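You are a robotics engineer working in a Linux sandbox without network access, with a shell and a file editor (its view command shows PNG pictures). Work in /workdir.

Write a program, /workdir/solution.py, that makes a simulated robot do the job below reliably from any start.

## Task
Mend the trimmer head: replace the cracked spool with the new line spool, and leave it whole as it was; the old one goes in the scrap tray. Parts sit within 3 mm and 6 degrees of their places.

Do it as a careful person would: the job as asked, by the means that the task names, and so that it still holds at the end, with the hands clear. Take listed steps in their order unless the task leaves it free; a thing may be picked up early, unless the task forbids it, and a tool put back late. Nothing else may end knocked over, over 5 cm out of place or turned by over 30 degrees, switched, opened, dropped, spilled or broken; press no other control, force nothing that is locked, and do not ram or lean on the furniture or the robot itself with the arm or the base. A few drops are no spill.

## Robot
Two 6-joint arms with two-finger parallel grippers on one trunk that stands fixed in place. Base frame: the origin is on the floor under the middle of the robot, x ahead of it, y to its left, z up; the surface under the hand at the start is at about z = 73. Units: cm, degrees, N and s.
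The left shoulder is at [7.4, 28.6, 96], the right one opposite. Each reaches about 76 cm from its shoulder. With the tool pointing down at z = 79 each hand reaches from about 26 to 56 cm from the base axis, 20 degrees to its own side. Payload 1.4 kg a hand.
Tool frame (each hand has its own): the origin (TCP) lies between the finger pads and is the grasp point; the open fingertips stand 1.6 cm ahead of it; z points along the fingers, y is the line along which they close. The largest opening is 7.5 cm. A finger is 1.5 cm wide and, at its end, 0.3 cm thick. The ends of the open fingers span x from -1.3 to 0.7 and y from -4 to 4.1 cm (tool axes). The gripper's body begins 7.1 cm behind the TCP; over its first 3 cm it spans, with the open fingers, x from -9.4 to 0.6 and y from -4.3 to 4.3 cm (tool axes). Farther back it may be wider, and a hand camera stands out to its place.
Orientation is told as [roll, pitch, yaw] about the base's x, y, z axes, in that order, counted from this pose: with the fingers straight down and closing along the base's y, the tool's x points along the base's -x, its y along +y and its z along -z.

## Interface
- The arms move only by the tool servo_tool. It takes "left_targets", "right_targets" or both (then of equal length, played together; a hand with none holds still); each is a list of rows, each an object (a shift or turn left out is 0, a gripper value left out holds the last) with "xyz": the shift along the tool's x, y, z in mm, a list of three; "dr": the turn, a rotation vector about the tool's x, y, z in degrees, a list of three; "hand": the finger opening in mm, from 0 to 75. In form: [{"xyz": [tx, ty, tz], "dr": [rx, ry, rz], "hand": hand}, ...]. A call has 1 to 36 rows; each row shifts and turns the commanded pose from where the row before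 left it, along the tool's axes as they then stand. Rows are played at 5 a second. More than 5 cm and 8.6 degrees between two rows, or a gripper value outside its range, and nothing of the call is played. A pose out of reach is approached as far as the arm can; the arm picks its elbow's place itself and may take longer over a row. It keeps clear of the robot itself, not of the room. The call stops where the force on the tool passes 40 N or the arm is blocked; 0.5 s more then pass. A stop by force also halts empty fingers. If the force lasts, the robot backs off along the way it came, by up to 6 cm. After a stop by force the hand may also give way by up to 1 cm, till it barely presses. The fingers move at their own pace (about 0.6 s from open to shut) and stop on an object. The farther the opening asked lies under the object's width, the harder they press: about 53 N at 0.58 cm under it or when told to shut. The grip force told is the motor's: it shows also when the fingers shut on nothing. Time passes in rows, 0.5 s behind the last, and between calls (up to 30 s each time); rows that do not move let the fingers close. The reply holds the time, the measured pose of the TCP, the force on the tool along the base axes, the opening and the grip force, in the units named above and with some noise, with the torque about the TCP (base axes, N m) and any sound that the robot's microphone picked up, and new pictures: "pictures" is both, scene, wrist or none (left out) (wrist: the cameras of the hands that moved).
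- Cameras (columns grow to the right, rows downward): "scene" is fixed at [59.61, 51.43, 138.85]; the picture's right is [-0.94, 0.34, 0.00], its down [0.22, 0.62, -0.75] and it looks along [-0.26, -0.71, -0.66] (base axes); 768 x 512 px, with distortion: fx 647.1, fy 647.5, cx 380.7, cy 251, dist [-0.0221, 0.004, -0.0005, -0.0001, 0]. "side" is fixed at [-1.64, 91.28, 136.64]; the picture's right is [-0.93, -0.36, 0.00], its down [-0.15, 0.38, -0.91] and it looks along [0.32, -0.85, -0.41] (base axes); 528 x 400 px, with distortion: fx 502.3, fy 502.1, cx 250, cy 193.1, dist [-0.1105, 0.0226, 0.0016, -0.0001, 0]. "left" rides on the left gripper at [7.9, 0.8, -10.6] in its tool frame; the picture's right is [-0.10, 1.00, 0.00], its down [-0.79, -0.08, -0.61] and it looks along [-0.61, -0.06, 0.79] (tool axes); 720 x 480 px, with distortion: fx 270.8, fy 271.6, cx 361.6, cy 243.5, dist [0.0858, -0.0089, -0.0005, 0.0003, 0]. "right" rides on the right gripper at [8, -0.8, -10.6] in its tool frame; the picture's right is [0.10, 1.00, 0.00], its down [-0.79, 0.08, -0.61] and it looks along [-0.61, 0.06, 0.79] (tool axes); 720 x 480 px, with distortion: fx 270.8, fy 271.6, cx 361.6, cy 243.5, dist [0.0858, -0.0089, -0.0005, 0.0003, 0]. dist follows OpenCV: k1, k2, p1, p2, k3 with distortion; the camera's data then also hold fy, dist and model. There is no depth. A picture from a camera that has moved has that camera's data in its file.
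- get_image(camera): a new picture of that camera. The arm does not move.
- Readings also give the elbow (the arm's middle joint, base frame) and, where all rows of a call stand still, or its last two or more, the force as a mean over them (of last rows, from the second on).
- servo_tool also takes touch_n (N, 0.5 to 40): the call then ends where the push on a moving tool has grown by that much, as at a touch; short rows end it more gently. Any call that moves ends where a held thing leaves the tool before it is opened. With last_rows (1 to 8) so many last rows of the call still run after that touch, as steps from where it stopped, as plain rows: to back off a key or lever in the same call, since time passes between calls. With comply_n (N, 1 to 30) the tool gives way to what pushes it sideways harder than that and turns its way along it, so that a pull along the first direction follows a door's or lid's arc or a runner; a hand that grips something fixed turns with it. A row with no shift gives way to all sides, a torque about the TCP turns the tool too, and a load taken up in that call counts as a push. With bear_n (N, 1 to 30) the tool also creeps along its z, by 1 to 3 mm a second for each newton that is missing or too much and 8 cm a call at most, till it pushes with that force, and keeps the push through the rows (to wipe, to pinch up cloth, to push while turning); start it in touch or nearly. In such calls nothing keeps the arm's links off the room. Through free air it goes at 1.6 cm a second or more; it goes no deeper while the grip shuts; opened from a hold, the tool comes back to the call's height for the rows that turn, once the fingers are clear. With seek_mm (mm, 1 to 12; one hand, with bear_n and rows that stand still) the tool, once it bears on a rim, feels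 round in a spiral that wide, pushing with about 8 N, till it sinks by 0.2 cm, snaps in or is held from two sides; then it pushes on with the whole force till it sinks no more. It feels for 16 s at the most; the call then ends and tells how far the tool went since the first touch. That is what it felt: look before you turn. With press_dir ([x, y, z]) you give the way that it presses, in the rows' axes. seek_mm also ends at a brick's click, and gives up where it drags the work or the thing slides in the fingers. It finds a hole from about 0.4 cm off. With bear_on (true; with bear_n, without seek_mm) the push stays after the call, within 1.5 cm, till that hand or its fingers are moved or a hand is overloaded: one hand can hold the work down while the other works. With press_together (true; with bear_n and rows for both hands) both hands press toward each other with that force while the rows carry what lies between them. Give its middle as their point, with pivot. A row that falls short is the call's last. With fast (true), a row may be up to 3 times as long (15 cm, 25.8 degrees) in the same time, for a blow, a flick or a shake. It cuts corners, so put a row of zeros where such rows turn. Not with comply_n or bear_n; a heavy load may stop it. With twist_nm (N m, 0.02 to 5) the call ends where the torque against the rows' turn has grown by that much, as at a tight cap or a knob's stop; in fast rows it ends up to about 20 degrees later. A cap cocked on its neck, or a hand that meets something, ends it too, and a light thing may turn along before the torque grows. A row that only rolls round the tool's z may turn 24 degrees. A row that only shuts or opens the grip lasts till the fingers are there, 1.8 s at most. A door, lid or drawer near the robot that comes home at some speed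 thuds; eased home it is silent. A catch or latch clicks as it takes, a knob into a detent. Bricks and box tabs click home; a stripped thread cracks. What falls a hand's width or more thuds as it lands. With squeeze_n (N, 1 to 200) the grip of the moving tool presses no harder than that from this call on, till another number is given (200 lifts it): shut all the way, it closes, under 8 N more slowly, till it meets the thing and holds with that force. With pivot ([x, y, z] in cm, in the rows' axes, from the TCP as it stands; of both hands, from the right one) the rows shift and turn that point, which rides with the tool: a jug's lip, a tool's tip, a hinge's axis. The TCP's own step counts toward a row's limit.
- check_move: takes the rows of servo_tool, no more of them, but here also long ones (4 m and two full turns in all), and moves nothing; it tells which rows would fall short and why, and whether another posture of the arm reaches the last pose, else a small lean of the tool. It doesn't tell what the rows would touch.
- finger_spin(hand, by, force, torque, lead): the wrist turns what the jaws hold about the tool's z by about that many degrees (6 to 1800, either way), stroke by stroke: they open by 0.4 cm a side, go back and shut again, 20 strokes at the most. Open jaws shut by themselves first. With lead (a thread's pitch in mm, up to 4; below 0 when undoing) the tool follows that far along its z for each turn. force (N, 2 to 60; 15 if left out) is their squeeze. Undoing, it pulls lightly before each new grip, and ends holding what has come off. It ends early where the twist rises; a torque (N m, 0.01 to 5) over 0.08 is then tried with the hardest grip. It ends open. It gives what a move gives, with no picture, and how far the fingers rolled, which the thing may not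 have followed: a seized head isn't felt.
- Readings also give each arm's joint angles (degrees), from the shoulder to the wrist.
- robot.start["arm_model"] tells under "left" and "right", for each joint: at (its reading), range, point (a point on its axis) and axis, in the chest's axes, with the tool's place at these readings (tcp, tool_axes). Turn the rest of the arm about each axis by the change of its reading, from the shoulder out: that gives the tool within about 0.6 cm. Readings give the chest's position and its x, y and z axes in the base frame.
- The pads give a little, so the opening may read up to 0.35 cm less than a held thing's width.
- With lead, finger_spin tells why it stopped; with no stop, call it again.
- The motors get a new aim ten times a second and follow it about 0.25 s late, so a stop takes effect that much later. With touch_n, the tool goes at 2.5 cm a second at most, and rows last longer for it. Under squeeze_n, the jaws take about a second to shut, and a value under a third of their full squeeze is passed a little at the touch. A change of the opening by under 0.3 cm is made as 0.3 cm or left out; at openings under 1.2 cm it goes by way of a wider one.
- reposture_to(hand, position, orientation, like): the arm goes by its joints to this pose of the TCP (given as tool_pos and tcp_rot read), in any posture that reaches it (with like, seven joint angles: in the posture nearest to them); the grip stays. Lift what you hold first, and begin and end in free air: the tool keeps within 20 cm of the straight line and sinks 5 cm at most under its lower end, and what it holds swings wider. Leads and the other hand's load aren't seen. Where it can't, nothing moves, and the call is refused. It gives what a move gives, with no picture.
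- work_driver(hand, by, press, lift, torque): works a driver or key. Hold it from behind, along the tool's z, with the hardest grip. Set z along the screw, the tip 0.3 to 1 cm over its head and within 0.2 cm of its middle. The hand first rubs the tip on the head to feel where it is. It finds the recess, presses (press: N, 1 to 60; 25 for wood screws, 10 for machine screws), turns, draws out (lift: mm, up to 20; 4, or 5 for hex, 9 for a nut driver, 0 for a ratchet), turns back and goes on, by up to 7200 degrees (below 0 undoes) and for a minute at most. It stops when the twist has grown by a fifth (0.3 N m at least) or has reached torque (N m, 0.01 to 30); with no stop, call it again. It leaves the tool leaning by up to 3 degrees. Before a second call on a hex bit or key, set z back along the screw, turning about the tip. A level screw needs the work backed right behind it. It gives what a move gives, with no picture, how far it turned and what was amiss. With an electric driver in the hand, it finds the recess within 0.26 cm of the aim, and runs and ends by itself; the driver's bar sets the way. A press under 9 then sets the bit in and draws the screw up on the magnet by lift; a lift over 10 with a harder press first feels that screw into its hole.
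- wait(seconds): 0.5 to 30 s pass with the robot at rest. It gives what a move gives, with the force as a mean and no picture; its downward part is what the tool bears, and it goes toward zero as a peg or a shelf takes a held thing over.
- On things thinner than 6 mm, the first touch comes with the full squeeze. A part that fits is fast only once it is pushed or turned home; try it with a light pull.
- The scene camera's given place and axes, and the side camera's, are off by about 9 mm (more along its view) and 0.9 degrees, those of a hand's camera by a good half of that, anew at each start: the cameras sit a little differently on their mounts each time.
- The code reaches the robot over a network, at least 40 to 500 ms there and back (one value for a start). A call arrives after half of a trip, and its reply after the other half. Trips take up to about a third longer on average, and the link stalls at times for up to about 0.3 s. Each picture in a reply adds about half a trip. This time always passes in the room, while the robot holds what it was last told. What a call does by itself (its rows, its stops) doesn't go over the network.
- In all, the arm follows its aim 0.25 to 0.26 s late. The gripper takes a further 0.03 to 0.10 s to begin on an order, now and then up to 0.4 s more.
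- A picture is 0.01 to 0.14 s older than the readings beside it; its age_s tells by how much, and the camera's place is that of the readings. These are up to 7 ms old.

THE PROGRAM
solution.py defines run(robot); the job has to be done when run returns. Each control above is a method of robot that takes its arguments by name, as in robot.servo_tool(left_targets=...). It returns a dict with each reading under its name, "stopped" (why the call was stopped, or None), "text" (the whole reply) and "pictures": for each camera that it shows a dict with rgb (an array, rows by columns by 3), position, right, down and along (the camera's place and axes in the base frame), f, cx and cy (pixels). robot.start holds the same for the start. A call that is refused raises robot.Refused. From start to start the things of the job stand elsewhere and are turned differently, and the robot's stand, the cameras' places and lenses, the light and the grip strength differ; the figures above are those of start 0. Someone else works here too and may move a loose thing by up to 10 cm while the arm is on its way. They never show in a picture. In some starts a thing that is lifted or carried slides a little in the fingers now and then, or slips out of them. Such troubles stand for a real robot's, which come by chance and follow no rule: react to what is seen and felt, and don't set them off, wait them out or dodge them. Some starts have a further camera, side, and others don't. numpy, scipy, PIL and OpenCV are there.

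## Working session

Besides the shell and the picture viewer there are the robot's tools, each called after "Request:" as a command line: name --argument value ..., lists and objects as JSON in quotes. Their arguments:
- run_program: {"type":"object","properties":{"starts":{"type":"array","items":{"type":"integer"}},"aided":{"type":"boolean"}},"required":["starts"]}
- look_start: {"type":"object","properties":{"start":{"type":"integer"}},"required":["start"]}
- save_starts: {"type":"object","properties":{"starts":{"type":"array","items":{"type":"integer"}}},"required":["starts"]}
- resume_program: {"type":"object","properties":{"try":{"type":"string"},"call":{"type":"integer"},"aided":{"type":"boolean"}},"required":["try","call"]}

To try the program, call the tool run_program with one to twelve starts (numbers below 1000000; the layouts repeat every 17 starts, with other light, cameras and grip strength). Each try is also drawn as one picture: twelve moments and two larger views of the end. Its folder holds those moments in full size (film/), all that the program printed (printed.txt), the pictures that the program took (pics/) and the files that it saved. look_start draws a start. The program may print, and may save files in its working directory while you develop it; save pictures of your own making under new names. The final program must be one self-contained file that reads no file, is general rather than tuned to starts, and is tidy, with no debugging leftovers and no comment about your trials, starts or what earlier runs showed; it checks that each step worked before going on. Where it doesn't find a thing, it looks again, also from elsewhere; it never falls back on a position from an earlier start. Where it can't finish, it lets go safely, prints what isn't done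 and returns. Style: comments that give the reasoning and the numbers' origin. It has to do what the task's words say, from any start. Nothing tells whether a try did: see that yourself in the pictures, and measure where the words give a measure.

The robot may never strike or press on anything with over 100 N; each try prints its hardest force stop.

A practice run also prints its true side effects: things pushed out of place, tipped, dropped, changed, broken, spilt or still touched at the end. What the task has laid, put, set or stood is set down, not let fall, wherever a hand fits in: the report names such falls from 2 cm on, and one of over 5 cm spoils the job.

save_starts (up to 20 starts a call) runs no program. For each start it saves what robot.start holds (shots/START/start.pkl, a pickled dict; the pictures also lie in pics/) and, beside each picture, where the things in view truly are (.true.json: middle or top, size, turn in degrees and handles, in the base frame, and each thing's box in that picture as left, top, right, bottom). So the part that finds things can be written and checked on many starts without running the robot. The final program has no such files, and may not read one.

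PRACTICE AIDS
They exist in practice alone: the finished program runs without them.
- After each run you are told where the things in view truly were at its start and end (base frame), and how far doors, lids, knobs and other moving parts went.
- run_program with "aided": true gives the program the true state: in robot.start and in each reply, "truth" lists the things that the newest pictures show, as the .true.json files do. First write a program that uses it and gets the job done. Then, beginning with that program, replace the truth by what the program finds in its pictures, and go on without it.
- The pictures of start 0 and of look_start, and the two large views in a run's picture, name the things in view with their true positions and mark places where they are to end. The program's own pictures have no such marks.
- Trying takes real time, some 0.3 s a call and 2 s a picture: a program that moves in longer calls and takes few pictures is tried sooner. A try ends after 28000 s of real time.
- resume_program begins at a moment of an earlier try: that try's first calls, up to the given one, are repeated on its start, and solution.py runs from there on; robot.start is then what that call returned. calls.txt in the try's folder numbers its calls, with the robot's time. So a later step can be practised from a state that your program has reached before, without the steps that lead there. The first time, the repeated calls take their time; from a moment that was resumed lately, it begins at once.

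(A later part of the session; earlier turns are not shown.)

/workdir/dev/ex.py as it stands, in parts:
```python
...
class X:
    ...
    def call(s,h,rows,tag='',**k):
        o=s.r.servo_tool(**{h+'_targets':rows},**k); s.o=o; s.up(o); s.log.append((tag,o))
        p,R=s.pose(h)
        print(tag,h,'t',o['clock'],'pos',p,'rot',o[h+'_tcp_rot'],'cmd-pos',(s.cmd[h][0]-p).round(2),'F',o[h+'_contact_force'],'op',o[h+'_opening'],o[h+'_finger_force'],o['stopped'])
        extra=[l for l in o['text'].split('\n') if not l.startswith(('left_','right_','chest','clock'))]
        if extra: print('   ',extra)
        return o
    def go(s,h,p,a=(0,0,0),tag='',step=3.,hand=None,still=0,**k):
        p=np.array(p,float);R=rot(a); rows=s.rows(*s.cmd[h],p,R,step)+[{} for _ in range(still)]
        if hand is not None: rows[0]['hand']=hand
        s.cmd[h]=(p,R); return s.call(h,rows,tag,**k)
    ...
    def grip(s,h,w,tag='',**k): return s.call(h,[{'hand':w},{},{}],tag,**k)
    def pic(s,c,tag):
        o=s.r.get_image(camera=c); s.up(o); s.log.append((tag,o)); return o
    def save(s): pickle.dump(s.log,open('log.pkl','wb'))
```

Request:
run_program --starts '[2]' --aided true

```text
start 2: the program ran to its end; ended at 78 s after 69 calls; force stops 0; side effects: none; picture: runs/002_start2/film.png
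truly, at the start (base frame, cm): trimmer head middle [36.8, -5.1, 77.4], turned -87.0 degrees; new line spool middle [36.4, -28.3, 76.2], turned 142.0 degrees; bump knob middle [36.8, -5.1, 81.8], turned -87.0 degrees; head cover middle [36.8, -5.1, 81.0], turned -87.0 degrees; scrap tray top [47.0, 14.4, 74.6], turned 90.0 degrees; trimmer head board middle [39.5, -7.6, 73.6], turned -90.0 degrees; scrap tray middle [47.0, 14.4, 75.6], turned -90.0 degrees; trimmer head leaflet middle [70.6, -7.2, 86.3], turned -96.0 degrees
truly, at the end (base frame, cm): trimmer head middle [36.8, -5.1, 77.4], turned -87.0 degrees; new line spool middle [36.4, -28.3, 76.2], turned 142.0 degrees; bump knob middle [36.8, -5.1, 81.8], turned -87.0 degrees; head cover middle [36.8, -5.1, 81.0], turned -87.0 degrees; scrap tray top [47.0, 14.4, 74.6], turned 90.0 degrees; trimmer head board middle [39.5, -7.6, 73.6], turned -90.0 degrees; scrap tray middle [47.0, 14.4, 75.6], turned -90.0 degrees; trimmer head leaflet middle [70.6, -7.2, 86.3], turned -96.0 degrees
_ft_torque: [0.02, 0.02, 0.01]
left_opening: 7.5
left_finger_force: 0.0
left_joint angles: [9.8, 3.7, 0.0, 96.1, 80.2, 90.0, 10.1]
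left_elbow: [9.6, 29.39, 122.29]
right_tool_pos: [36.05, -28.57, 91.76]
right_tcp_rot: [-0.3, 0.0, -0.2]
right_contact_force: [0.0, -0.2, 1.2]
right_ft_torque: [-0.07, 0.0, 0.0]
right_opening: 7.5
right_finger_force: 0.2
right_joint angles: [2.5, 17.2, 0.0, 98.9, 63.8, 90.3, 2.7]
right_elbow: [15.78, -29.6, 121.21]
right joints allow a turn about the tool's z of: [120.0, -120.0]
chest position: [0.01, -0.0, 96.0]
chest axes: [[1.0, 0.0, 0.0], [0.0, 1.0, 0.0], [0.0, 0.0, 1.0]]
dict_keys(['stopped', 'text', 'clock', 'left_tool_pos', 'left_tcp_rot', 'left_contact_force', 'left_ft_torque', 'left_opening', 'left_finger_force', 'left_joint angles', 'left_elbow', 'right_tool_pos', 'right_tcp_rot', 'right_contact_force', 'right_ft_torque', 'right_opening', 'right_finger_force', 'right_joint angles', 'right_elbow', "right joints allow a turn about the tool's z of", 'chest position', 'chest axes', 'truth', 'pictures'])
{'stopped': None, 'text': 'right hand would fall short: row 1 (row 1: joint 4 at its end (1 is at the shoulder); short by 15.7 cm and 0.0 degrees; no clear posture reaches the last pose from here)', 'right hand would fall short': 'row 1 (row 1: joint 4 at its end (1 is at the shoulder); short by 15.7 cm and 0.0 degrees; no clear posture reaches the last pose from here)', 'truth': [{'name': 'trimmer head', 'centre': [36.8, -5.1, 77.4], 'size': [13.6, 13.6, 6.4], 'yaw': -87.0, 'tilt': 0, 'foot_top_z': [74.2, 80.6]}, {'name': 'new line spool', 'centre': [36.4, -28.3, 76.2], 'size': [8.0, 8.0, 4.1], 'yaw': 142.0, 'tilt': 0, 'foot_top_z': [74.2, 78.3]}, {'name': 'bump knob', 'centre': [36.8, -5.1, 81.8], 'size': [5.6, 5.6, 3.6], 'yaw': -87.0, 'tilt': 0, 'foot_top_z': [80.0, 83.6]}, {'name': 'head cover', 'centre': [36.8, -5.1, 81.0], 'size': [10.2, 10.2, 2.7], 'yaw': -87.0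, 'tilt': 0, 'foot_top_z': [79.6, 82.3]}, {'name': 'scrap tray', 'top': [47.0, 14.4, 74.6], 'size': [14.0, 11.4], 'yaw': 90.0}, {'name': 'trimmer head board', 'centre': [39.5, -7.6, 73.6], 'size': [80.0, 32.0, 1.2], 'yaw': -90.0, 'tilt': 0, 'foot_top_z': [73.0, 74.2]}, {'name': 'scrap tray', 'centre': [47.0, 14.4, 75.6], 'size': [15.0, 12.5, 2.8], 'yaw': -90.0, 'tilt': 0, 'foot_top_z': [74.2, 77.0]}, {'name': 'trimmer head leaflet', 'centre': [70.6, -7.2, 86.3], 'size': [42.0, 19.3, 26.5], 'yaw': -96.0, 'tilt': 0, 'foot_top_z': [73.0, 99.5]}], 'pictures': {}}
```

```bash
cd /workdir; ls runs/002_start2 runs/002_start2/pics | head -30; cut -c1-170 runs/002_start2/printed.txt | sed 's/right //' | grep -v "joints allow" | head -70; python3 -c "
import pickle,cv2,numpy as np
L=pickle.load(open('runs/002_start2/log.pkl','rb'))
P={t:o['pictures']['right']['rgb'][...,::-1] for t,o in L if 'right' in o['pictures']}
print(list(P))
k=['g0','a.fix','b0','b1','b5','b11','s1','s3']
cv2.imwrite('/tmp/a.png',np.vstack([np.hstack([P[k[i]],P[k[i+1]]]) for i in range(0,8,2)]))
"
```

```text
runs/002_start2:
calls.txt
film
film.png
log.pkl
pics
printed.txt
solution.py

runs/002_start2/pics:
000_left.json
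000_left.png
000_right.json
000_right.png
000_scene.json
000_scene.png
000_side.json
000_side.png
002_right.json
002_right.png
003_right.json
003_right.png
004_right.json
004_right.png
006_right.json
006_right.png
007_right.json
007_right.png
013_right.json
013_right.png
park left t 2.0 pos [30.08 25.07 99.99] rot [0.1, 0.1, 0.4] cmd-pos [-0.08 -0.07  0.01] F [1.9, -0.4, -0.8] op 7.5 0.0 None
g50 t 3.4 pos [ 34.59 -19.37  97.32] rot [-0.1, -0.5, 0.3] cmd-pos [-0.01 -0.02  0.  ] F [0.9, 0.2, -1.3] op 5.01 0.2 None
g25 t 4.9 pos [ 34.59 -19.37  97.32] rot [-0.1, -0.6, 0.4] cmd-pos [-0.01 -0.02  0.  ] F [0.1, 0.3, 0.1] op 2.49 0.1 None
g0 t 6.4 pos [ 34.59 -19.36  97.33] rot [-0.1, -0.6, 0.4] cmd-pos [-0.01 -0.03 -0.01] F [-0.9, -0.2, 0.0] op 0.0 37.8 None
g75 t 8.0 pos [ 34.58 -19.35  97.33] rot [-0.1, -0.6, 0.4] cmd-pos [ 0.   -0.04 -0.01] F [-0.2, 0.3, -0.1] op 7.5 0.0 None
a t 9.7 pos [36.81 -4.98 96.08] rot [0.2, -0.3, 0.3] cmd-pos [-0.01 -0.12 -0.08] F [-3.9, -3.3, -1.6] op 7.5 0.1 None
still t 11.0 pos [36.86 -4.92 96.05] rot [0.2, -0.3, 0.4] cmd-pos [-0.06 -0.18 -0.05] F [-3.0, -2.9, -1.6] op 7.5 0.0 None
still t 12.2 pos [36.87 -4.92 96.05] rot [0.2, -0.3, 0.4] cmd-pos [-0.07 -0.18 -0.05] F [-4.0, -2.5, -0.8] op 7.5 0.0 None
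a.fix t 13.0 pos [36.81 -5.14 95.94] rot [0.0, 0.1, 0.1] cmd-pos [-0.08 -0.14  0.01] F [1.5, 2.1, 1.6] op 7.5 0.0 None
a.fix t 13.8 pos [36.66 -5.22 95.83] rot [-0.2, 0.4, 0.0] cmd-pos [ 0.06 -0.02  0.18] F [2.8, 2.5, 1.6] op 7.5 0.0 None
a.fix t 14.6 pos [36.86 -5.03 96.22] rot [0.2, -0.2, -0.2] cmd-pos [ 0.   -0.09 -0.04] F [-0.4, 0.3, 0.5] op 7.5 0.2 None
b0 t 16.1 pos [36.68 -5.05 89.92] rot [0.0, 0.0, -0.2] cmd-pos [ 0.12 -0.05  0.08] F [1.1, 1.9, 0.3] op 7.5 0.0 None
b1 t 17.4 pos [39.89 -4.93 88.  ] rot [0.4, -0.5, -0.4] cmd-pos [-0.09 -0.17  0.  ] F [-1.8, -0.7, 0.2] op 7.5 0.1 None
b2 t 18.6 pos [36.66 -5.11 86.89] rot [-0.1, 0.3, 0.1] cmd-pos [0.14 0.01 0.11] F [-3.3, -3.4, -0.5] op 7.5 0.0 None
b3 t 20.5 pos [36.88 -5.08 89.87] rot [0.1, -0.3, 29.4] cmd-pos [-0.08 -0.02  0.13] F [1.2, 1.0, 0.2] op 7.5 0.1 None
b4 t 22.4 pos [36.8  -5.06 89.89] rot [0.1, 0.3, 59.7] cmd-pos [ 0.   -0.04  0.11] F [2.7, 3.3, 0.5] op 7.5 0.1 None
b5 t 24.3 pos [36.83 -5.13 89.89] rot [0.3, 0.2, 89.7] cmd-pos [-0.03  0.03  0.11] F [1.8, 2.0, 0.3] op 7.5 0.0 None
b6 t 28.8 pos [36.75 -5.08 89.98] rot [-0.2, 0.1, -29.6] cmd-pos [ 0.05 -0.02  0.02] F [2.9, 1.7, -0.1] op 7.5 0.1 None
b7 t 30.6 pos [36.83 -5.06 90.12] rot [0.2, -0.3, -0.2] cmd-pos [-0.03 -0.04 -0.12] F [-3.8, -3.1, 0.0] op 7.5 0.0 None
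b8 t 31.9 pos [36.77 -5.14 89.85] rot [9.5, 0.1, -0.2] cmd-pos [0.03 0.04 0.15] F [2.3, 2.1, -0.3] op 7.5 0.0 None
b9 t 33.4 pos [36.85 -4.99 90.13] rot [0.4, 9.8, 0.1] cmd-pos [-0.05 -0.11 -0.13] F [-2.6, -1.7, 0.5] op 7.5 0.1 None
b10 t 34.8 pos [36.73 -5.09 89.93] rot [0.1, -9.4, 0.3] cmd-pos [ 0.07 -0.01  0.07] F [2.4, 0.8, -0.7] op 7.5 0.0 None
b11 t 36.3 pos [ 37.02 -13.08  89.9 ] rot [-0.2, -0.2, -0.4] cmd-pos [-0.22 -0.02  0.1 ] F [2.8, 1.1, 0.6] op 7.5 0.0 None
b12 t 38.0 pos [31.88 -5.13 89.93] rot [-0.1, -0.1, 0.2] cmd-pos [-0.08  0.03  0.07] F [-1.6, -1.8, -1.0] op 7.5 0.1 None
s0 t 40.4 pos [ 36.25 -28.44  90.09] rot [-0.4, -0.1, -0.5] cmd-pos [ 0.15  0.14 -0.09] F [-0.3, -0.4, 0.1] op 7.5 0.1 None
s1 t 41.9 pos [ 36.39 -28.33  82.15] rot [-0.4, -0.2, -0.4] cmd-pos [ 0.01  0.03 -0.15] F [-0.6, 0.5, 1.0] op 7.5 0.0 None
s2 t 43.0 pos [ 39.46 -28.35  82.01] rot [-0.3, -0.4, -0.4] cmd-pos [-0.06  0.05 -0.01] F [-2.9, 0.2, 1.6] op 7.5 0.0 None
s3 t 44.6 pos [ 32.3  -28.34  80.08] rot [0.2, -24.7, 0.0] cmd-pos [ 0.1   0.04 -0.08] F [1.3, -0.2, -1.0] op 7.5 0.0 None
up t 46.3 pos [ 36.24 -28.39  91.92] rot [-0.3, -0.2, -0.2] cmd-pos [0.16 0.09 0.08] F [-2.9, 0.0, -0.7] op 7.5 0.1 None
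(0.1, 0, 0) t 47.1 pos [ 36.43 -28.39  91.94] rot [-0.3, -0.3, -0.3] cmd-pos [0.07 0.09 0.06] F [-3.4, -0.2, -0.6] op 7.5 0.0 None
(0.1, 0, 0) t 47.9 pos [ 36.64 -28.32  91.97] rot [-0.3, -0.4, -0.2] cmd-pos [-0.04  0.02  0.03] F [-2.3, 0.4, -0.4] op 7.5 0.0 None
(0.1, 0, 0) t 48.7 pos [ 36.74 -28.31  91.97] rot [-0.3, -0.4, -0.2] cmd-pos [-0.04  0.01  0.03] F [-1.9, -0.7, -0.2] op 7.5 0.0 None
(0.1, 0, 0) t 49.7 pos [ 36.83 -28.27  92.  ] rot [-0.3, -0.4, -0.2] cmd-pos [-0.03 -0.03  0.  ] F [-2.7, -0.1, -1.2] op 7.5 0.0 None
(0.1, 0, 0) t 50.6 pos [ 36.95 -28.3   91.98] rot [-0.3, -0.3, -0.2] cmd-pos [-0.05  0.    0.02] F [-3.1, -0.1, -0.2] op 7.5 0.0 None
(-0.1, 0, 0) t 51.4 pos [ 36.9  -28.29  91.97] rot [-0.3, -0.3, -0.2] cmd-pos [-0.1  -0.01  0.03] F [1.8, 0.3, 0.7] op 7.5 0.1 None
(-0.1, 0, 0) t 52.2 pos [ 36.72 -28.33  91.9 ] rot [-0.3, 0.0, -0.2] cmd-pos [-0.02  0.03  0.1 ] F [2.5, 0.6, 0.8] op 7.5 0.1 None
(-0.1, 0, 0) t 53.0 pos [ 36.67 -28.33  91.92] rot [-0.3, 0.0, -0.2] cmd-pos [-0.07  0.03  0.08] F [2.6, -1.3, 0.5] op 7.5 0.1 None
(-0.1, 0, 0) t 53.8 pos [ 36.54 -28.32  91.95] rot [-0.3, 0.0, -0.2] cmd-pos [-0.04  0.02  0.05] F [2.9, -1.6, 0.5] op 7.5 0.1 None
(-0.1, 0, 0) t 54.6 pos [ 36.44 -28.33  91.92] rot [-0.3, 0.1, -0.2] cmd-pos [-0.04  0.03  0.08] F [2.5, 0.4, 0.3] op 7.5 0.2 None
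(-0.1, 0, 0) t 55.5 pos [ 36.33 -28.36  91.96] rot [-0.3, 0.1, -0.2] cmd-pos [-0.03  0.06  0.04] F [3.3, -0.3, 0.4] op 7.5 0.1 None
(-0.1, 0, 0) t 56.3 pos [ 36.19 -28.37  91.91] rot [-0.3, 0.1, -0.2] cmd-pos [0.01 0.07 0.09] F [3.0, -0.3, 0.6] op 7.5 0.0 None
(-0.1, 0, 0) t 57.1 pos [ 36.18 -28.34  91.93] rot [-0.3, 0.1, -0.2] cmd-pos [-0.08  0.04  0.07] F [2.9, -0.2, -0.2] op 7.5 0.1 None
(0, 0.1, 0) t 58.0 pos [ 36.13 -28.26  91.95] rot [-0.3, 0.0, -0.1] cmd-pos [-0.03  0.06  0.05] F [-0.8, -1.0, -0.1] op 7.5 0.0 None
(0, 0.1, 0) t 58.8 pos [ 36.13 -28.21  91.96] rot [-0.3, 0.1, 0.0] cmd-pos [-0.03  0.11  0.04] F [-0.3, -0.7, -0.4] op 7.5 0.0 None
(0, 0.1, 0) t 59.6 pos [ 36.14 -28.13  91.94] rot [-0.3, 0.1, 0.1] cmd-pos [-0.04  0.13  0.06] F [0.4, -0.5, -0.3] op 7.5 0.0 None
(0, 0.1, 0) t 60.4 pos [ 36.14 -28.06  91.97] rot [-0.3, 0.1, 0.2] cmd-pos [-0.04  0.16  0.03] F [0.4, -1.2, 0.2] op 7.5 0.1 None
(0, 0.1, 0) t 61.2 pos [ 36.12 -27.91  91.96] rot [-0.3, 0.1, 0.2] cmd-pos [-0.02  0.11  0.04] F [-0.3, -1.1, -0.5] op 7.5 0.1 None
(0, -0.1, 0) t 62.0 pos [ 36.12 -27.91  91.96] rot [-0.3, 0.1, 0.2] cmd-pos [-0.02  0.01  0.04] F [-1.0, 0.0, -0.8] op 7.5 0.0 None
(0, -0.1, 0) t 62.9 pos [ 36.13 -28.02  91.98] rot [-0.3, 0.1, 0.0] cmd-pos [-0.03  0.02  0.02] F [-0.4, -0.6, -0.2] op 7.5 0.0 None
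(0, -0.1, 0) t 63.7 pos [ 36.13 -28.11  91.97] rot [-0.3, 0.1, -0.1] cmd-pos [-0.03  0.01  0.03] F [-1.0, 0.3, 0.2] op 7.5 0.0 None
(0, -0.1, 0) t 64.5 pos [ 36.12 -28.16  91.97] rot [-0.3, 0.0, -0.2] cmd-pos [-0.02 -0.04  0.03] F [0.2, 1.7, 0.2] op 7.5 0.1 None
(0, -0.1, 0) t 65.3 pos [ 36.1  -28.22  91.95] rot [-0.3, 0.1, -0.3] cmd-pos [-0.   -0.08  0.05] F [1.7, -0.4, 0.2] op 7.5 0.1 None
(0, -0.1, 0) t 66.2 pos [ 36.09 -28.4   91.89] rot [-0.3, 0.1, -0.3] cmd-pos [ 0.01 -0.    0.11] F [2.5, 1.2, 1.0] op 7.5 0.0 None
(0, -0.1, 0) t 67.0 pos [ 36.09 -28.45  91.89] rot [-0.3, 0.1, -0.4] cmd-pos [ 0.01 -0.05  0.11] F [0.9, 1.5, 0.4] op 7.5 0.0 None
(0, -0.1, 0) t 67.8 pos [ 36.07 -28.62  91.88] rot [-0.3, 0.2, -0.4] cmd-pos [0.03 0.02 0.12] F [2.1, 0.3, 0.5] op 7.5 0.0 None
(0, 0, 0.1) t 68.6 pos [ 36.11 -28.63  92.  ] rot [-0.3, 0.0, -0.3] cmd-pos [-0.01  0.03  0.1 ] F [3.1, 0.3, 0.6] op 7.5 0.1 None
(0, 0, 0.1) t 69.4 pos [ 36.06 -28.65  92.04] rot [-0.3, 0.1, -0.4] cmd-pos [0.04 0.05 0.16] F [0.8, 0.3, -0.9] op 7.5 0.0 None
(0, 0, 0.1) t 70.2 pos [ 36.1 -28.6  92.1] rot [-0.3, 0.0, -0.3] cmd-pos [-0.  -0.   0.2] F [0.3, 0.7, -1.4] op 7.5 0.0 None
(0, 0, 0.1) t 71.0 pos [ 36.14 -28.64  92.19] rot [-0.3, -0.1, -0.3] cmd-pos [-0.04  0.04  0.21] F [-0.4, 0.0, -1.3] op 7.5 0.1 None
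(0, 0, 0.1) t 71.8 pos [ 36.2  -28.64  92.37] rot [-0.3, -0.2, -0.3] cmd-pos [-0.1   0.04  0.13] F [0.5, 0.5, -0.8] op 7.5 0.1 None
(0, 0, -0.1) t 72.6 pos [ 36.18 -28.64  92.33] rot [-0.3, -0.1, -0.3] cmd-pos [-0.08  0.04  0.07] F [1.5, 0.6, 0.3] op 7.5 0.1 None
(0, 0, -0.1) t 73.4 pos [ 36.2  -28.6   92.32] rot [-0.3, -0.2, -0.3] cmd-pos [-0.1  -0.   -0.02] F [-0.7, 0.4, 0.5] op 7.5 0.1 None
(0, 0, -0.1) t 74.2 pos [ 36.08 -28.61  92.2 ] rot [-0.3, 0.0, -0.3] cmd-pos [ 0.02  0.01 -0.  ] F [1.0, 0.2, 0.0] op 7.5 0.1 None
(0, 0, -0.1) t 75.1 pos [ 36.04 -28.57  92.13] rot [-0.3, 0.0, -0.2] cmd-pos [ 0.06 -0.03 -0.03] F [1.2, 0.8, 0.9] op 7.5 0.0 None
(0, 0, -0.1) t 75.9 pos [ 36.11 -28.57  92.08] rot [-0.3, -0.1, -0.2] cmd-pos [-0.01 -0.03 -0.08] F [0.3, 0.0, 1.3] op 7.5 0.0 None
(0, 0, -0.1) t 76.7 pos [ 36.09 -28.55  91.94] rot [-0.3, -0.1, -0.2] cmd-pos [ 0.01 -0.05 -0.04] F [0.4, 0.3, 1.2] op 7.5 0.1 None
(0, 0, -0.1) t 77.5 pos [ 36.08 -28.55  91.94] rot [-0.3, 0.0, -0.2] cmd-pos [ 0.02 -0.05 -0.14] F [0.6, 0.2, 1.6] op 7.5 0.0 None
(0, 0, -0.1) t 78.3 pos [ 36.05 -28.57  91.76] rot [-0.3, 0.0, -0.2] cmd-pos [ 0.05 -0.03 -0.06] F [0.0, -0.2, 1.2] op 7.5 0.2 None
clock: 78.3
left_tool_pos: [30.03, 25.08, 100.06]
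['start', 'g50', 'g25', 'g0', 'g75', 'a', 'a.fix', 'b0', 'b1', 'b2', 'b3', 'b4', 'b5', 'b6', 'b7', 'b8', 'b9', 'b10', 'b11', 'b12', 's0', 's1', 's2', 's3']
```

View /tmp/a.png

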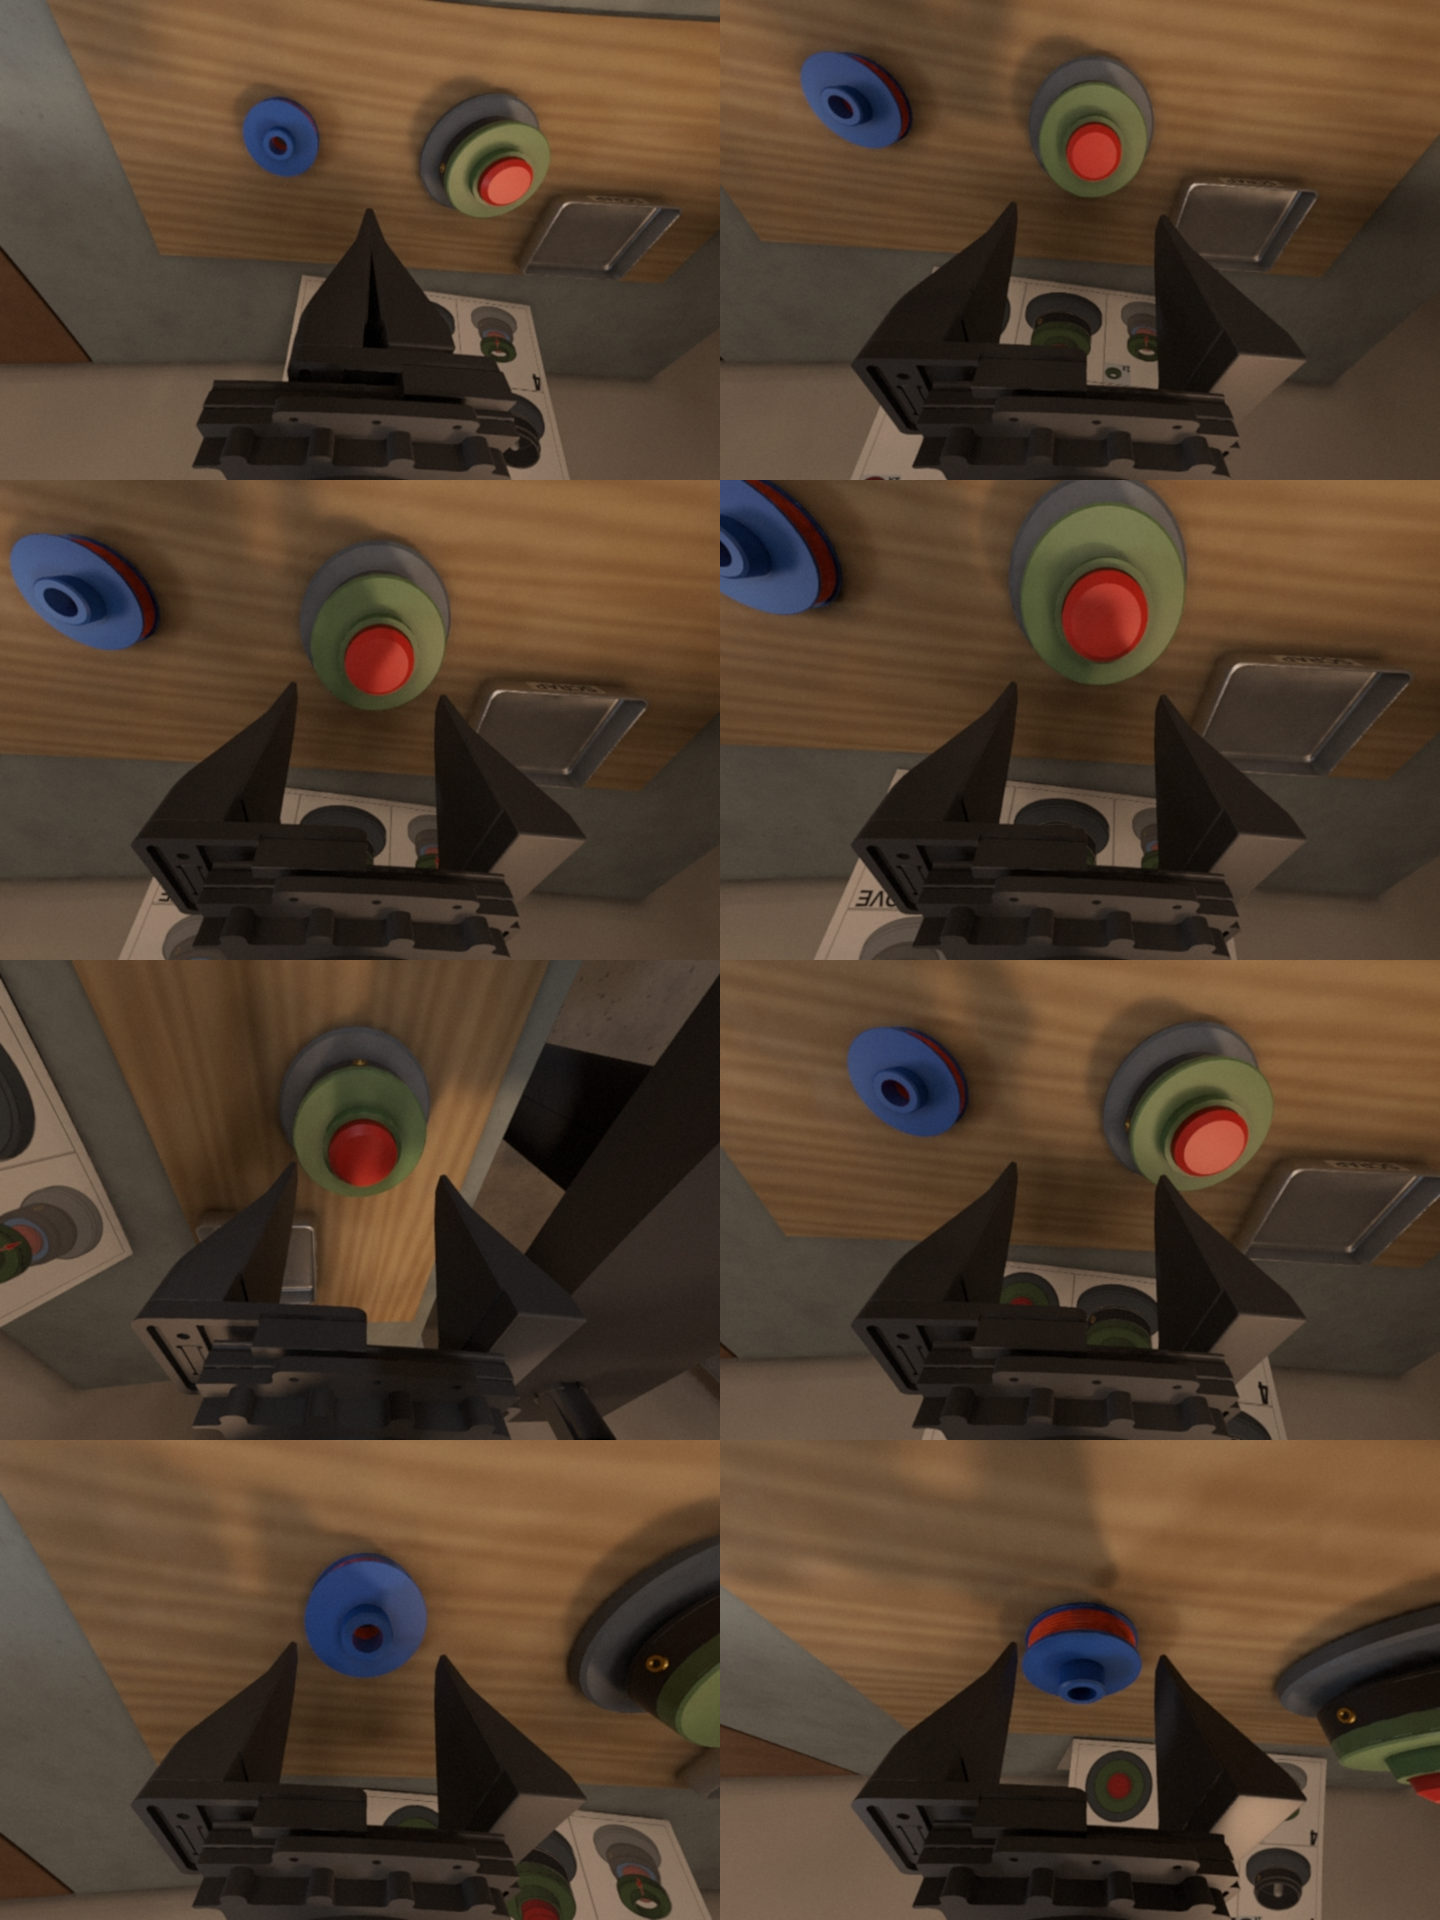

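```bash
cd /workdir; python3 -c "
import pickle,cv2,numpy as np
L=pickle.load(open('runs/002_start2/log.pkl','rb'))
P={t:o['pictures']['right']['rgb'][...,::-1] for t,o in L if 'right' in o['pictures']}
def z(k,x,y,w,s):
    a=P[k][y:y+w,x:x+w]; a=(255*(a/255.)**.7).astype('uint8'); return cv2.resize(a,(s,s),interpolation=cv2.INTER_CUBIC)
cv2.imwrite('/tmp/a.png',np.vstack([np.hstack([z('b11',370,50,200,640),z('s3',520,140,220,640)[:, :640]]),np.hstack([z('s3',290,140,145,640),z('g25',280,160,180,640)])]))
"
```

```text
(no output)
```

View /tmp/a.png

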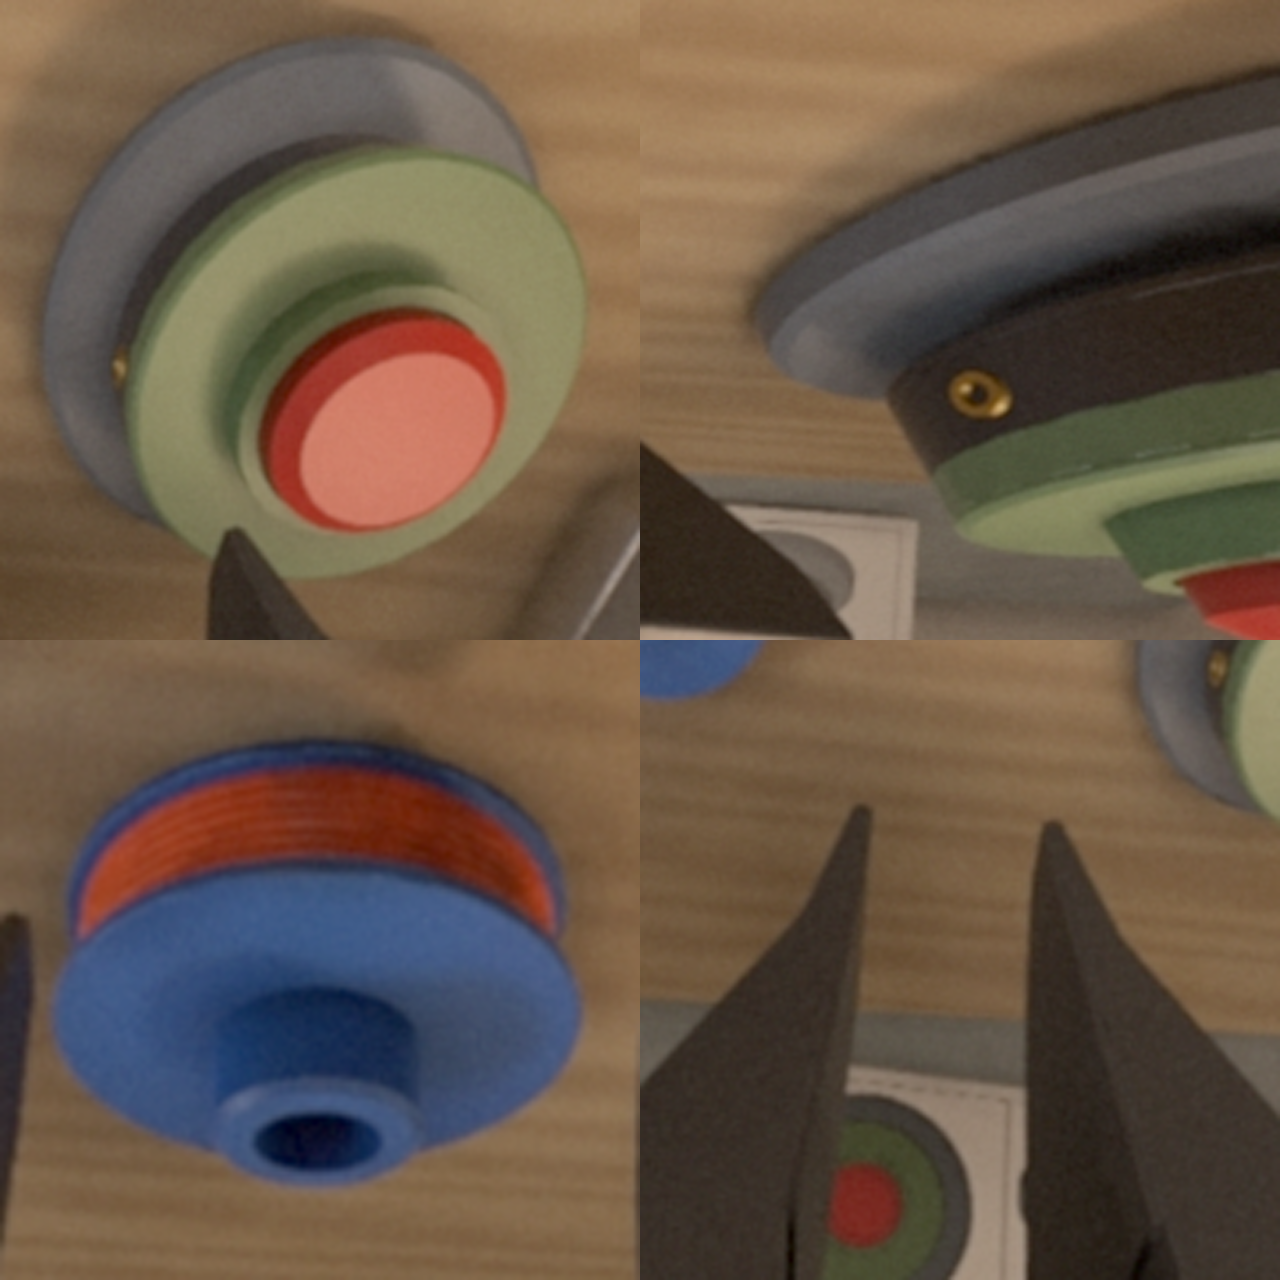

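```bash
cd /workdir/dev; python3 - <<'E'
s=open('ex.py').read()
s=s.replace("""print(tag,h,'t',o['clock'],'pos',p,'rot',o[h+'_tcp_rot'],'cmd-pos',(s.cmd[h][0]-p).round(2),'F',o[h+'_contact_force'],'op',o[h+'_opening'],o[h+'_finger_force'],o['stopped'])""",
"""print(tag,p,o[h+'_tcp_rot'],'F',o[h+'_contact_force'],'op',o[h+'_opening'],o[h+'_finger_force'],o['stopped'] or '')""")
s=s.replace("('left_','right_','chest','clock')","('left_','right_','chest','clock','left joints','right joints')")
s=s.replace("    def save(s)","""    def tr(s,*names):
        print('   T',*[(n,s.T[n]['centre'],s.T[n]['tilt'],s.T[n]['foot_top_z']) for n in names if n in s.T])
    def save(s)""")
open('ex.py','w').write(s)
E
cat > e2.py <<'E'
def run(robot):
    x=X(robot); H=np.array(x.T['trimmer head']['centre']); S=np.array(x.T['new line spool']['centre'])
    h='right'
    try:
        x.go('left',[26,12,84],(0,0,-60),tag='obs',pictures='wrist')
        x.go(h,[H[0],H[1],90],tag='a')
        x.go(h,[H[0],H[1],84],tag='a1',step=1,pictures='wrist')
        x.go(h,[H[0],H[1],82.9],tag='a2',step=.3,pictures='wrist'); x.pic('left','a2L')
        x.grip(h,0,'g',pictures='wrist',squeeze_n=25); x.tr('head cover')
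        x.go(h,[H[0],H[1],84],tag='l1',step=.2,pictures='wrist'); x.tr('head cover','bump knob','trimmer head')
        x.go(h,[H[0],H[1],88],tag='l2',step=.5,pictures='wrist'); x.tr('head cover','bump knob','trimmer head'); x.pic('left','l2L')
        x.go(h,[H[0]+10,H[1]-13,88],tag='m',step=2,pictures='wrist'); x.tr('head cover'); x.pic('left','mL')
        x.go(h,[H[0]+10,H[1]-13,79],tag='d',step=1)
        x.go(h,[H[0]+10,H[1]-13,77.4],tag='d2',step=.2,pictures='wrist'); x.tr('head cover')
        x.grip(h,75,'o')
        x.go(h,[H[0]+10,H[1]-13,84],tag='u',pictures='wrist'); x.tr('head cover')
        x.go(h,[H[0]+10,H[1]-13,90],tag='u2',pictures='wrist')
        x.go(h,[H[0],H[1],90],tag='k',pictures='wrist')
        x.go(h,[H[0],H[1],83],tag='k1',step=1,pictures='wrist')
        x.grip(h,0,'kg',pictures='wrist'); x.tr('bump knob')
        x.go(h,[H[0],H[1],88],tag='kl',step=.5,pictures='wrist'); x.tr('bump knob','cracked spool'); x.pic('left','klL')
        x.go(h,[H[0]-4,H[1]-13,88],tag='km',step=2,pictures='wrist'); x.pic('left','kmL')
        x.go(h,[H[0]-4,H[1]-13,79],tag='kd',step=1)
        x.go(h,[H[0]-4,H[1]-13,77.1],tag='kd2',step=.2,pictures='wrist'); x.tr('bump knob')
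        x.grip(h,75,'o')
        x.go(h,[H[0]-4,H[1]-13,84],tag='ku',pictures='wrist'); x.tr('bump knob')
        x.go(h,[H[0]-4,H[1]-13,90],tag='ku2',pictures='wrist')
        x.go(h,[H[0],H[1],90],tag='s',pictures='wrist',hand=50); print(list(x.T)); print([x.T[k] for k in x.T if 'crack' in k])
        x.go(h,[H[0],H[1],85],tag='s1',pictures='wrist')
        top=x.T['cracked spool']['foot_top_z'][1]
        x.go(h,[H[0],H[1],top+.3],tag='s2',step=.5,pictures='wrist')
        x.grip(h,0,'sg',pictures='wrist'); x.tr('cracked spool')
        x.go(h,[H[0],H[1],top+3],tag='sl0',step=.5,pictures='wrist'); x.tr('cracked spool')
        x.go(h,[H[0],H[1],88],tag='sl',step=.5,pictures='wrist'); x.tr('cracked spool'); x.pic('left','slL')
        x.go(h,[H[0]+6,H[1],89],tag='sm',pictures='wrist')
        x.go(h,[H[0]+10,H[1],92],tag='sm2',pictures='wrist'); x.pic('left','smL'); x.pic('scene','sc')
    finally: x.save()
E
cat ex.py e2.py > ../solution.py
```

```text
(no output)
```

Request:
run_program --starts '[2]' --aided true

```text
start 2: the program ran to its end; ended at 65 s after 39 calls; force stops 1, the hardest at 40 N; side effects: none; picture: runs/003_start2/film.png
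truly, at the start (base frame, cm): trimmer head middle [36.8, -5.1, 77.4], turned -87.0 degrees; new line spool middle [36.4, -28.3, 76.2], turned 142.0 degrees; bump knob middle [36.8, -5.1, 81.8], turned -87.0 degrees; head cover middle [36.8, -5.1, 81.0], turned -87.0 degrees; scrap tray top [47.0, 14.4, 74.6], turned 90.0 degrees; trimmer head board middle [39.5, -7.6, 73.6], turned -90.0 degrees; scrap tray middle [47.0, 14.4, 75.6], turned -90.0 degrees; trimmer head leaflet middle [70.6, -7.2, 86.3], turned -96.0 degrees
truly, at the end (base frame, cm): trimmer head middle [36.8, -5.1, 77.4], turned -87.0 degrees; new line spool middle [36.4, -28.3, 76.2], turned 142.0 degrees; bump knob middle [46.8, -17.5, 76.0], turned -86.0 degrees; head cover middle [46.7, -17.5, 75.5], turned -86.0 degrees; cracked spool middle [32.5, -19.8, 76.2], turned -89.0 degrees; scrap tray top [47.0, 14.4, 74.6], turned 90.0 degrees; trimmer head board middle [39.5, -7.6, 73.6], turned -90.0 degrees; scrap tray middle [47.0, 14.4, 75.6], turned -90.0 degrees; trimmer head leaflet middle [70.6, -7.2, 86.3], turned -96.0 degrees
kl [36.69 -4.86 87.67] [0.3, 0.1, -0.1] F [1.6, -0.1, -1.9] op 3.12 22.9 
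   T ('bump knob', [46.8, -17.5, 76.0], 0, [74.2, 77.8]) ('cracked spool', [36.7, -5.8, 84.3], 2, [82.1, 86.5])
km [ 32.95 -18.07  87.76] [0.1, 0.2, -0.2] F [0.7, 1.6, -1.0] op 3.12 22.8 
kd [ 32.94 -17.92  79.26] [0.2, -0.1, -0.1] F [1.4, 0.5, 10.8] op 3.12 22.6 
kd2 [ 32.59 -18.01  77.94] [0.4, 1.0, -0.4] F [2.4, 1.2, 22.8] op 3.15 24.0 
   T ('bump knob', [46.8, -17.5, 76.0], 0, [74.2, 77.8])
o [ 32.33 -17.15  78.02] [2.8, 1.7, -0.8] F [2.6, 5.6, 25.7] op 7.38 0.0 
ku [ 32.69 -17.91  83.76] [0.2, 0.2, -0.2] F [1.2, 0.8, -1.9] op 7.47 0.0 
   T ('bump knob', [46.8, -17.5, 76.0], 0, [74.2, 77.8])
ku2 [ 32.89 -17.79  89.9 ] [0.2, 0.2, -0.1] F [-0.4, -1.3, -2.2] op 7.47 0.0 
s [36.83 -4.98 90.14] [0.3, -0.1, 0.1] F [-3.2, -1.6, -1.1] op 5.07 0.1 
['trimmer head', 'new line spool', 'bump knob', 'head cover', 'trimmer head board', 'scrap tray', 'trimmer head leaflet', 'cracked spool']
[{'name': 'cracked spool', 'centre': [32.5, -19.8, 76.2], 'size': [8.0, 8.0, 4.1], 'yaw': -89.0, 'tilt': 0, 'foot_top_z': [74.2, 78.3]}]
s1 [36.88 -4.88 85.2 ] [0.2, 0.1, 0.0] F [-0.3, 0.1, 1.7] op 5.07 0.0 
s2 [36.39 -4.83 79.95] [0.3, 0.9, -0.5] F [0.7, 4.2, 23.1] op 5.01 0.1 
sg [36.34 -4.69 79.86] [0.8, 1.5, -0.5] F [2.2, 3.2, 4.5] op 4.11 0.0 stopped in row 1 (right hand): the force on the tool passed its limit at 40 N (the readings are from after the stop); the commanded pose is now the measured one
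    ['stops so far: 1, the hardest at 40 N', 'stopped in row 1 (right hand): the force on the tool passed its limit at 40 N (the readings are from after the stop); the commanded pose is now the measured one']
   T ('cracked spool', [32.5, -19.8, 76.2], 0, [74.2, 78.3])
sl0 [36.43 -4.73 82.28] [0.8, 1.4, -0.5] F [3.1, 2.6, -1.6] op 4.14 0.1 
    ['stops so far: 1, the hardest at 40 N']
   T ('cracked spool', [32.5, -19.8, 76.2], 0, [74.2, 78.3])
sl [36.54 -4.76 88.83] [0.8, 1.4, -0.5] F [-0.1, 0.1, -1.2] op 4.14 0.1 
    ['stops so far: 1, the hardest at 40 N']
   T ('cracked spool', [32.5, -19.8, 76.2], 0, [74.2, 78.3])
sm [42.57 -4.81 89.9 ] [1.0, 1.1, -0.7] F [-4.9, -2.2, -0.6] op 4.14 0.1 
    ['stops so far: 1, the hardest at 40 N']
sm2 [45.5  -3.89 90.33] [3.2, -3.2, -0.8] F [-2.9, -1.1, -3.3] op 4.14 0.1 
    ['right hand out of reach, approached as far as the arm can: row 1 (row 1: joint 4 at its end (1 is at the shoulder); short by 1.0 cm and 0.0 degrees)', 'stops so far: 1, the hardest at 40 N']
```

```bash
cd /workdir; head -26 runs/003_start2/printed.txt | cut -c1-200; cat > dev/mont.py <<'E'
import pickle,cv2,numpy as np,sys
# mont.py log tags... ; crops the middle
L=pickle.load(open(sys.argv[1],'rb'))
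P={}
for t,o in L:
    for c,p in o['pictures'].items(): P[t]=p['rgb'][...,::-1]
ims=[]
for k in sys.argv[2:]:
    a=(255*(P[k][0:340,190:540]/255.)**.75).astype('uint8'); a=cv2.resize(a,None,fx=1.3,fy=1.3,interpolation=cv2.INTER_CUBIC); cv2.putText(a,k,(5,20),0,.7,(255,255,255),2); ims.append(a)
while len(ims)%4: ims.append(ims[0]*0)
cv2.imwrite('/tmp/a.png',np.vstack([np.hstack(ims[i:i+4]) for i in range(0,len(ims),4)]))
E
python3 dev/mont.py runs/003_start2/log.pkl a2 g l2 l2L u k kg kl klL ku s s1
```

```text
obs [26.17 11.99 84.12] [0.1, 0.1, -59.5] F [0.6, 0.1, 0.8] op 7.5 0.0 
a [36.88 -5.2  89.97] [0.2, -0.4, 0.4] F [-2.9, -3.0, 0.0] op 7.5 0.0 
a1 [36.84 -5.12 84.2 ] [0.2, -0.4, 0.3] F [-0.1, 0.1, 2.0] op 7.5 0.0 
a2 [36.69 -5.02 83.72] [0.6, 0.2, 0.2] F [3.0, -2.2, 13.5] op 7.47 0.0 
g [36.65 -4.38 83.7 ] [2.7, 0.6, 0.3] F [-0.8, -0.9, 11.8] op 5.1 23.9 
   T ('head cover', [36.8, -5.1, 81.0], 0, [79.6, 82.3])
l1 [36.68 -4.48 84.08] [2.2, 0.5, 0.3] F [-0.7, -0.6, 0.4] op 5.04 21.7 
    ['heard: pop']
   T ('head cover', [36.8, -5.1, 81.1], 1, [79.7, 82.5]) ('bump knob', [36.8, -5.2, 81.9], 1, [80.0, 83.8]) ('trimmer head', [36.8, -5.1, 77.4], 0, [74.2, 80.6])
l2 [36.81 -5.02 87.79] [0.3, 0.1, 0.3] F [2.6, 2.0, -1.5] op 5.04 24.5 
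   T ('head cover', [36.9, -5.7, 84.6], 5, [82.9, 86.4]) ('bump knob', [36.9, -5.8, 85.5], 1, [83.6, 87.3]) ('trimmer head', [36.8, -5.1, 77.4], 0, [74.2, 80.6])
m [ 46.94 -17.95  87.97] [0.2, -0.4, -0.1] F [-6.5, -0.8, -1.7] op 5.01 24.8 
   T ('head cover', [46.9, -18.2, 85.1], 3, [83.4, 86.8])
d [ 46.89 -18.02  79.21] [0.1, -0.2, -0.1] F [0.0, 0.7, 1.0] op 5.01 24.1 
d2 [ 46.88 -17.89  78.1 ] [0.6, 0.0, 0.0] F [-1.0, -2.5, 12.1] op 5.04 25.0 
   T ('head cover', [46.8, -18.3, 75.5], 0, [74.2, 76.9])
o [ 46.71 -18.24  78.1 ] [0.1, 0.3, -0.1] F [4.1, -2.3, 12.9] op 7.47 0.0 
u [ 46.7  -18.03  83.68] [0.1, 0.0, 0.2] F [-0.2, -0.7, -1.6] op 7.5 0.0 
   T ('head cover', [46.7, -17.5, 75.5], 0, [74.2, 76.9])
u2 [ 46.78 -18.04  89.66] [0.1, 0.0, 0.3] F [0.3, 0.0, -1.1] op 7.5 0.0 
k [36.61 -5.06 89.81] [0.1, 0.3, 0.3] F [3.9, 1.8, -0.3] op 7.5 0.1 
k1 [36.71 -4.93 83.21] [0.3, 0.0, 0.2] F [-0.4, -0.2, 0.8] op 7.5 0.0 
kg [36.77 -4.33 83.01] [1.9, 0.1, -0.2] F [1.4, 2.1, 0.0] op 3.12 22.8 
   T ('bump knob', [46.8, -17.5, 76.0], 0, [74.2, 77.8])
kl [36.69 -4.86 87.67] [0.3, 0.1, -0.1] F [1.6, -0.1, -1.9] op 3.12 22.9 
   T ('bump knob', [46.8, -17.5, 76.0], 0, [74.2, 77.8]) ('cracked spool', [36.7, -5.8, 84.3], 2, [82.1, 86.5])
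```

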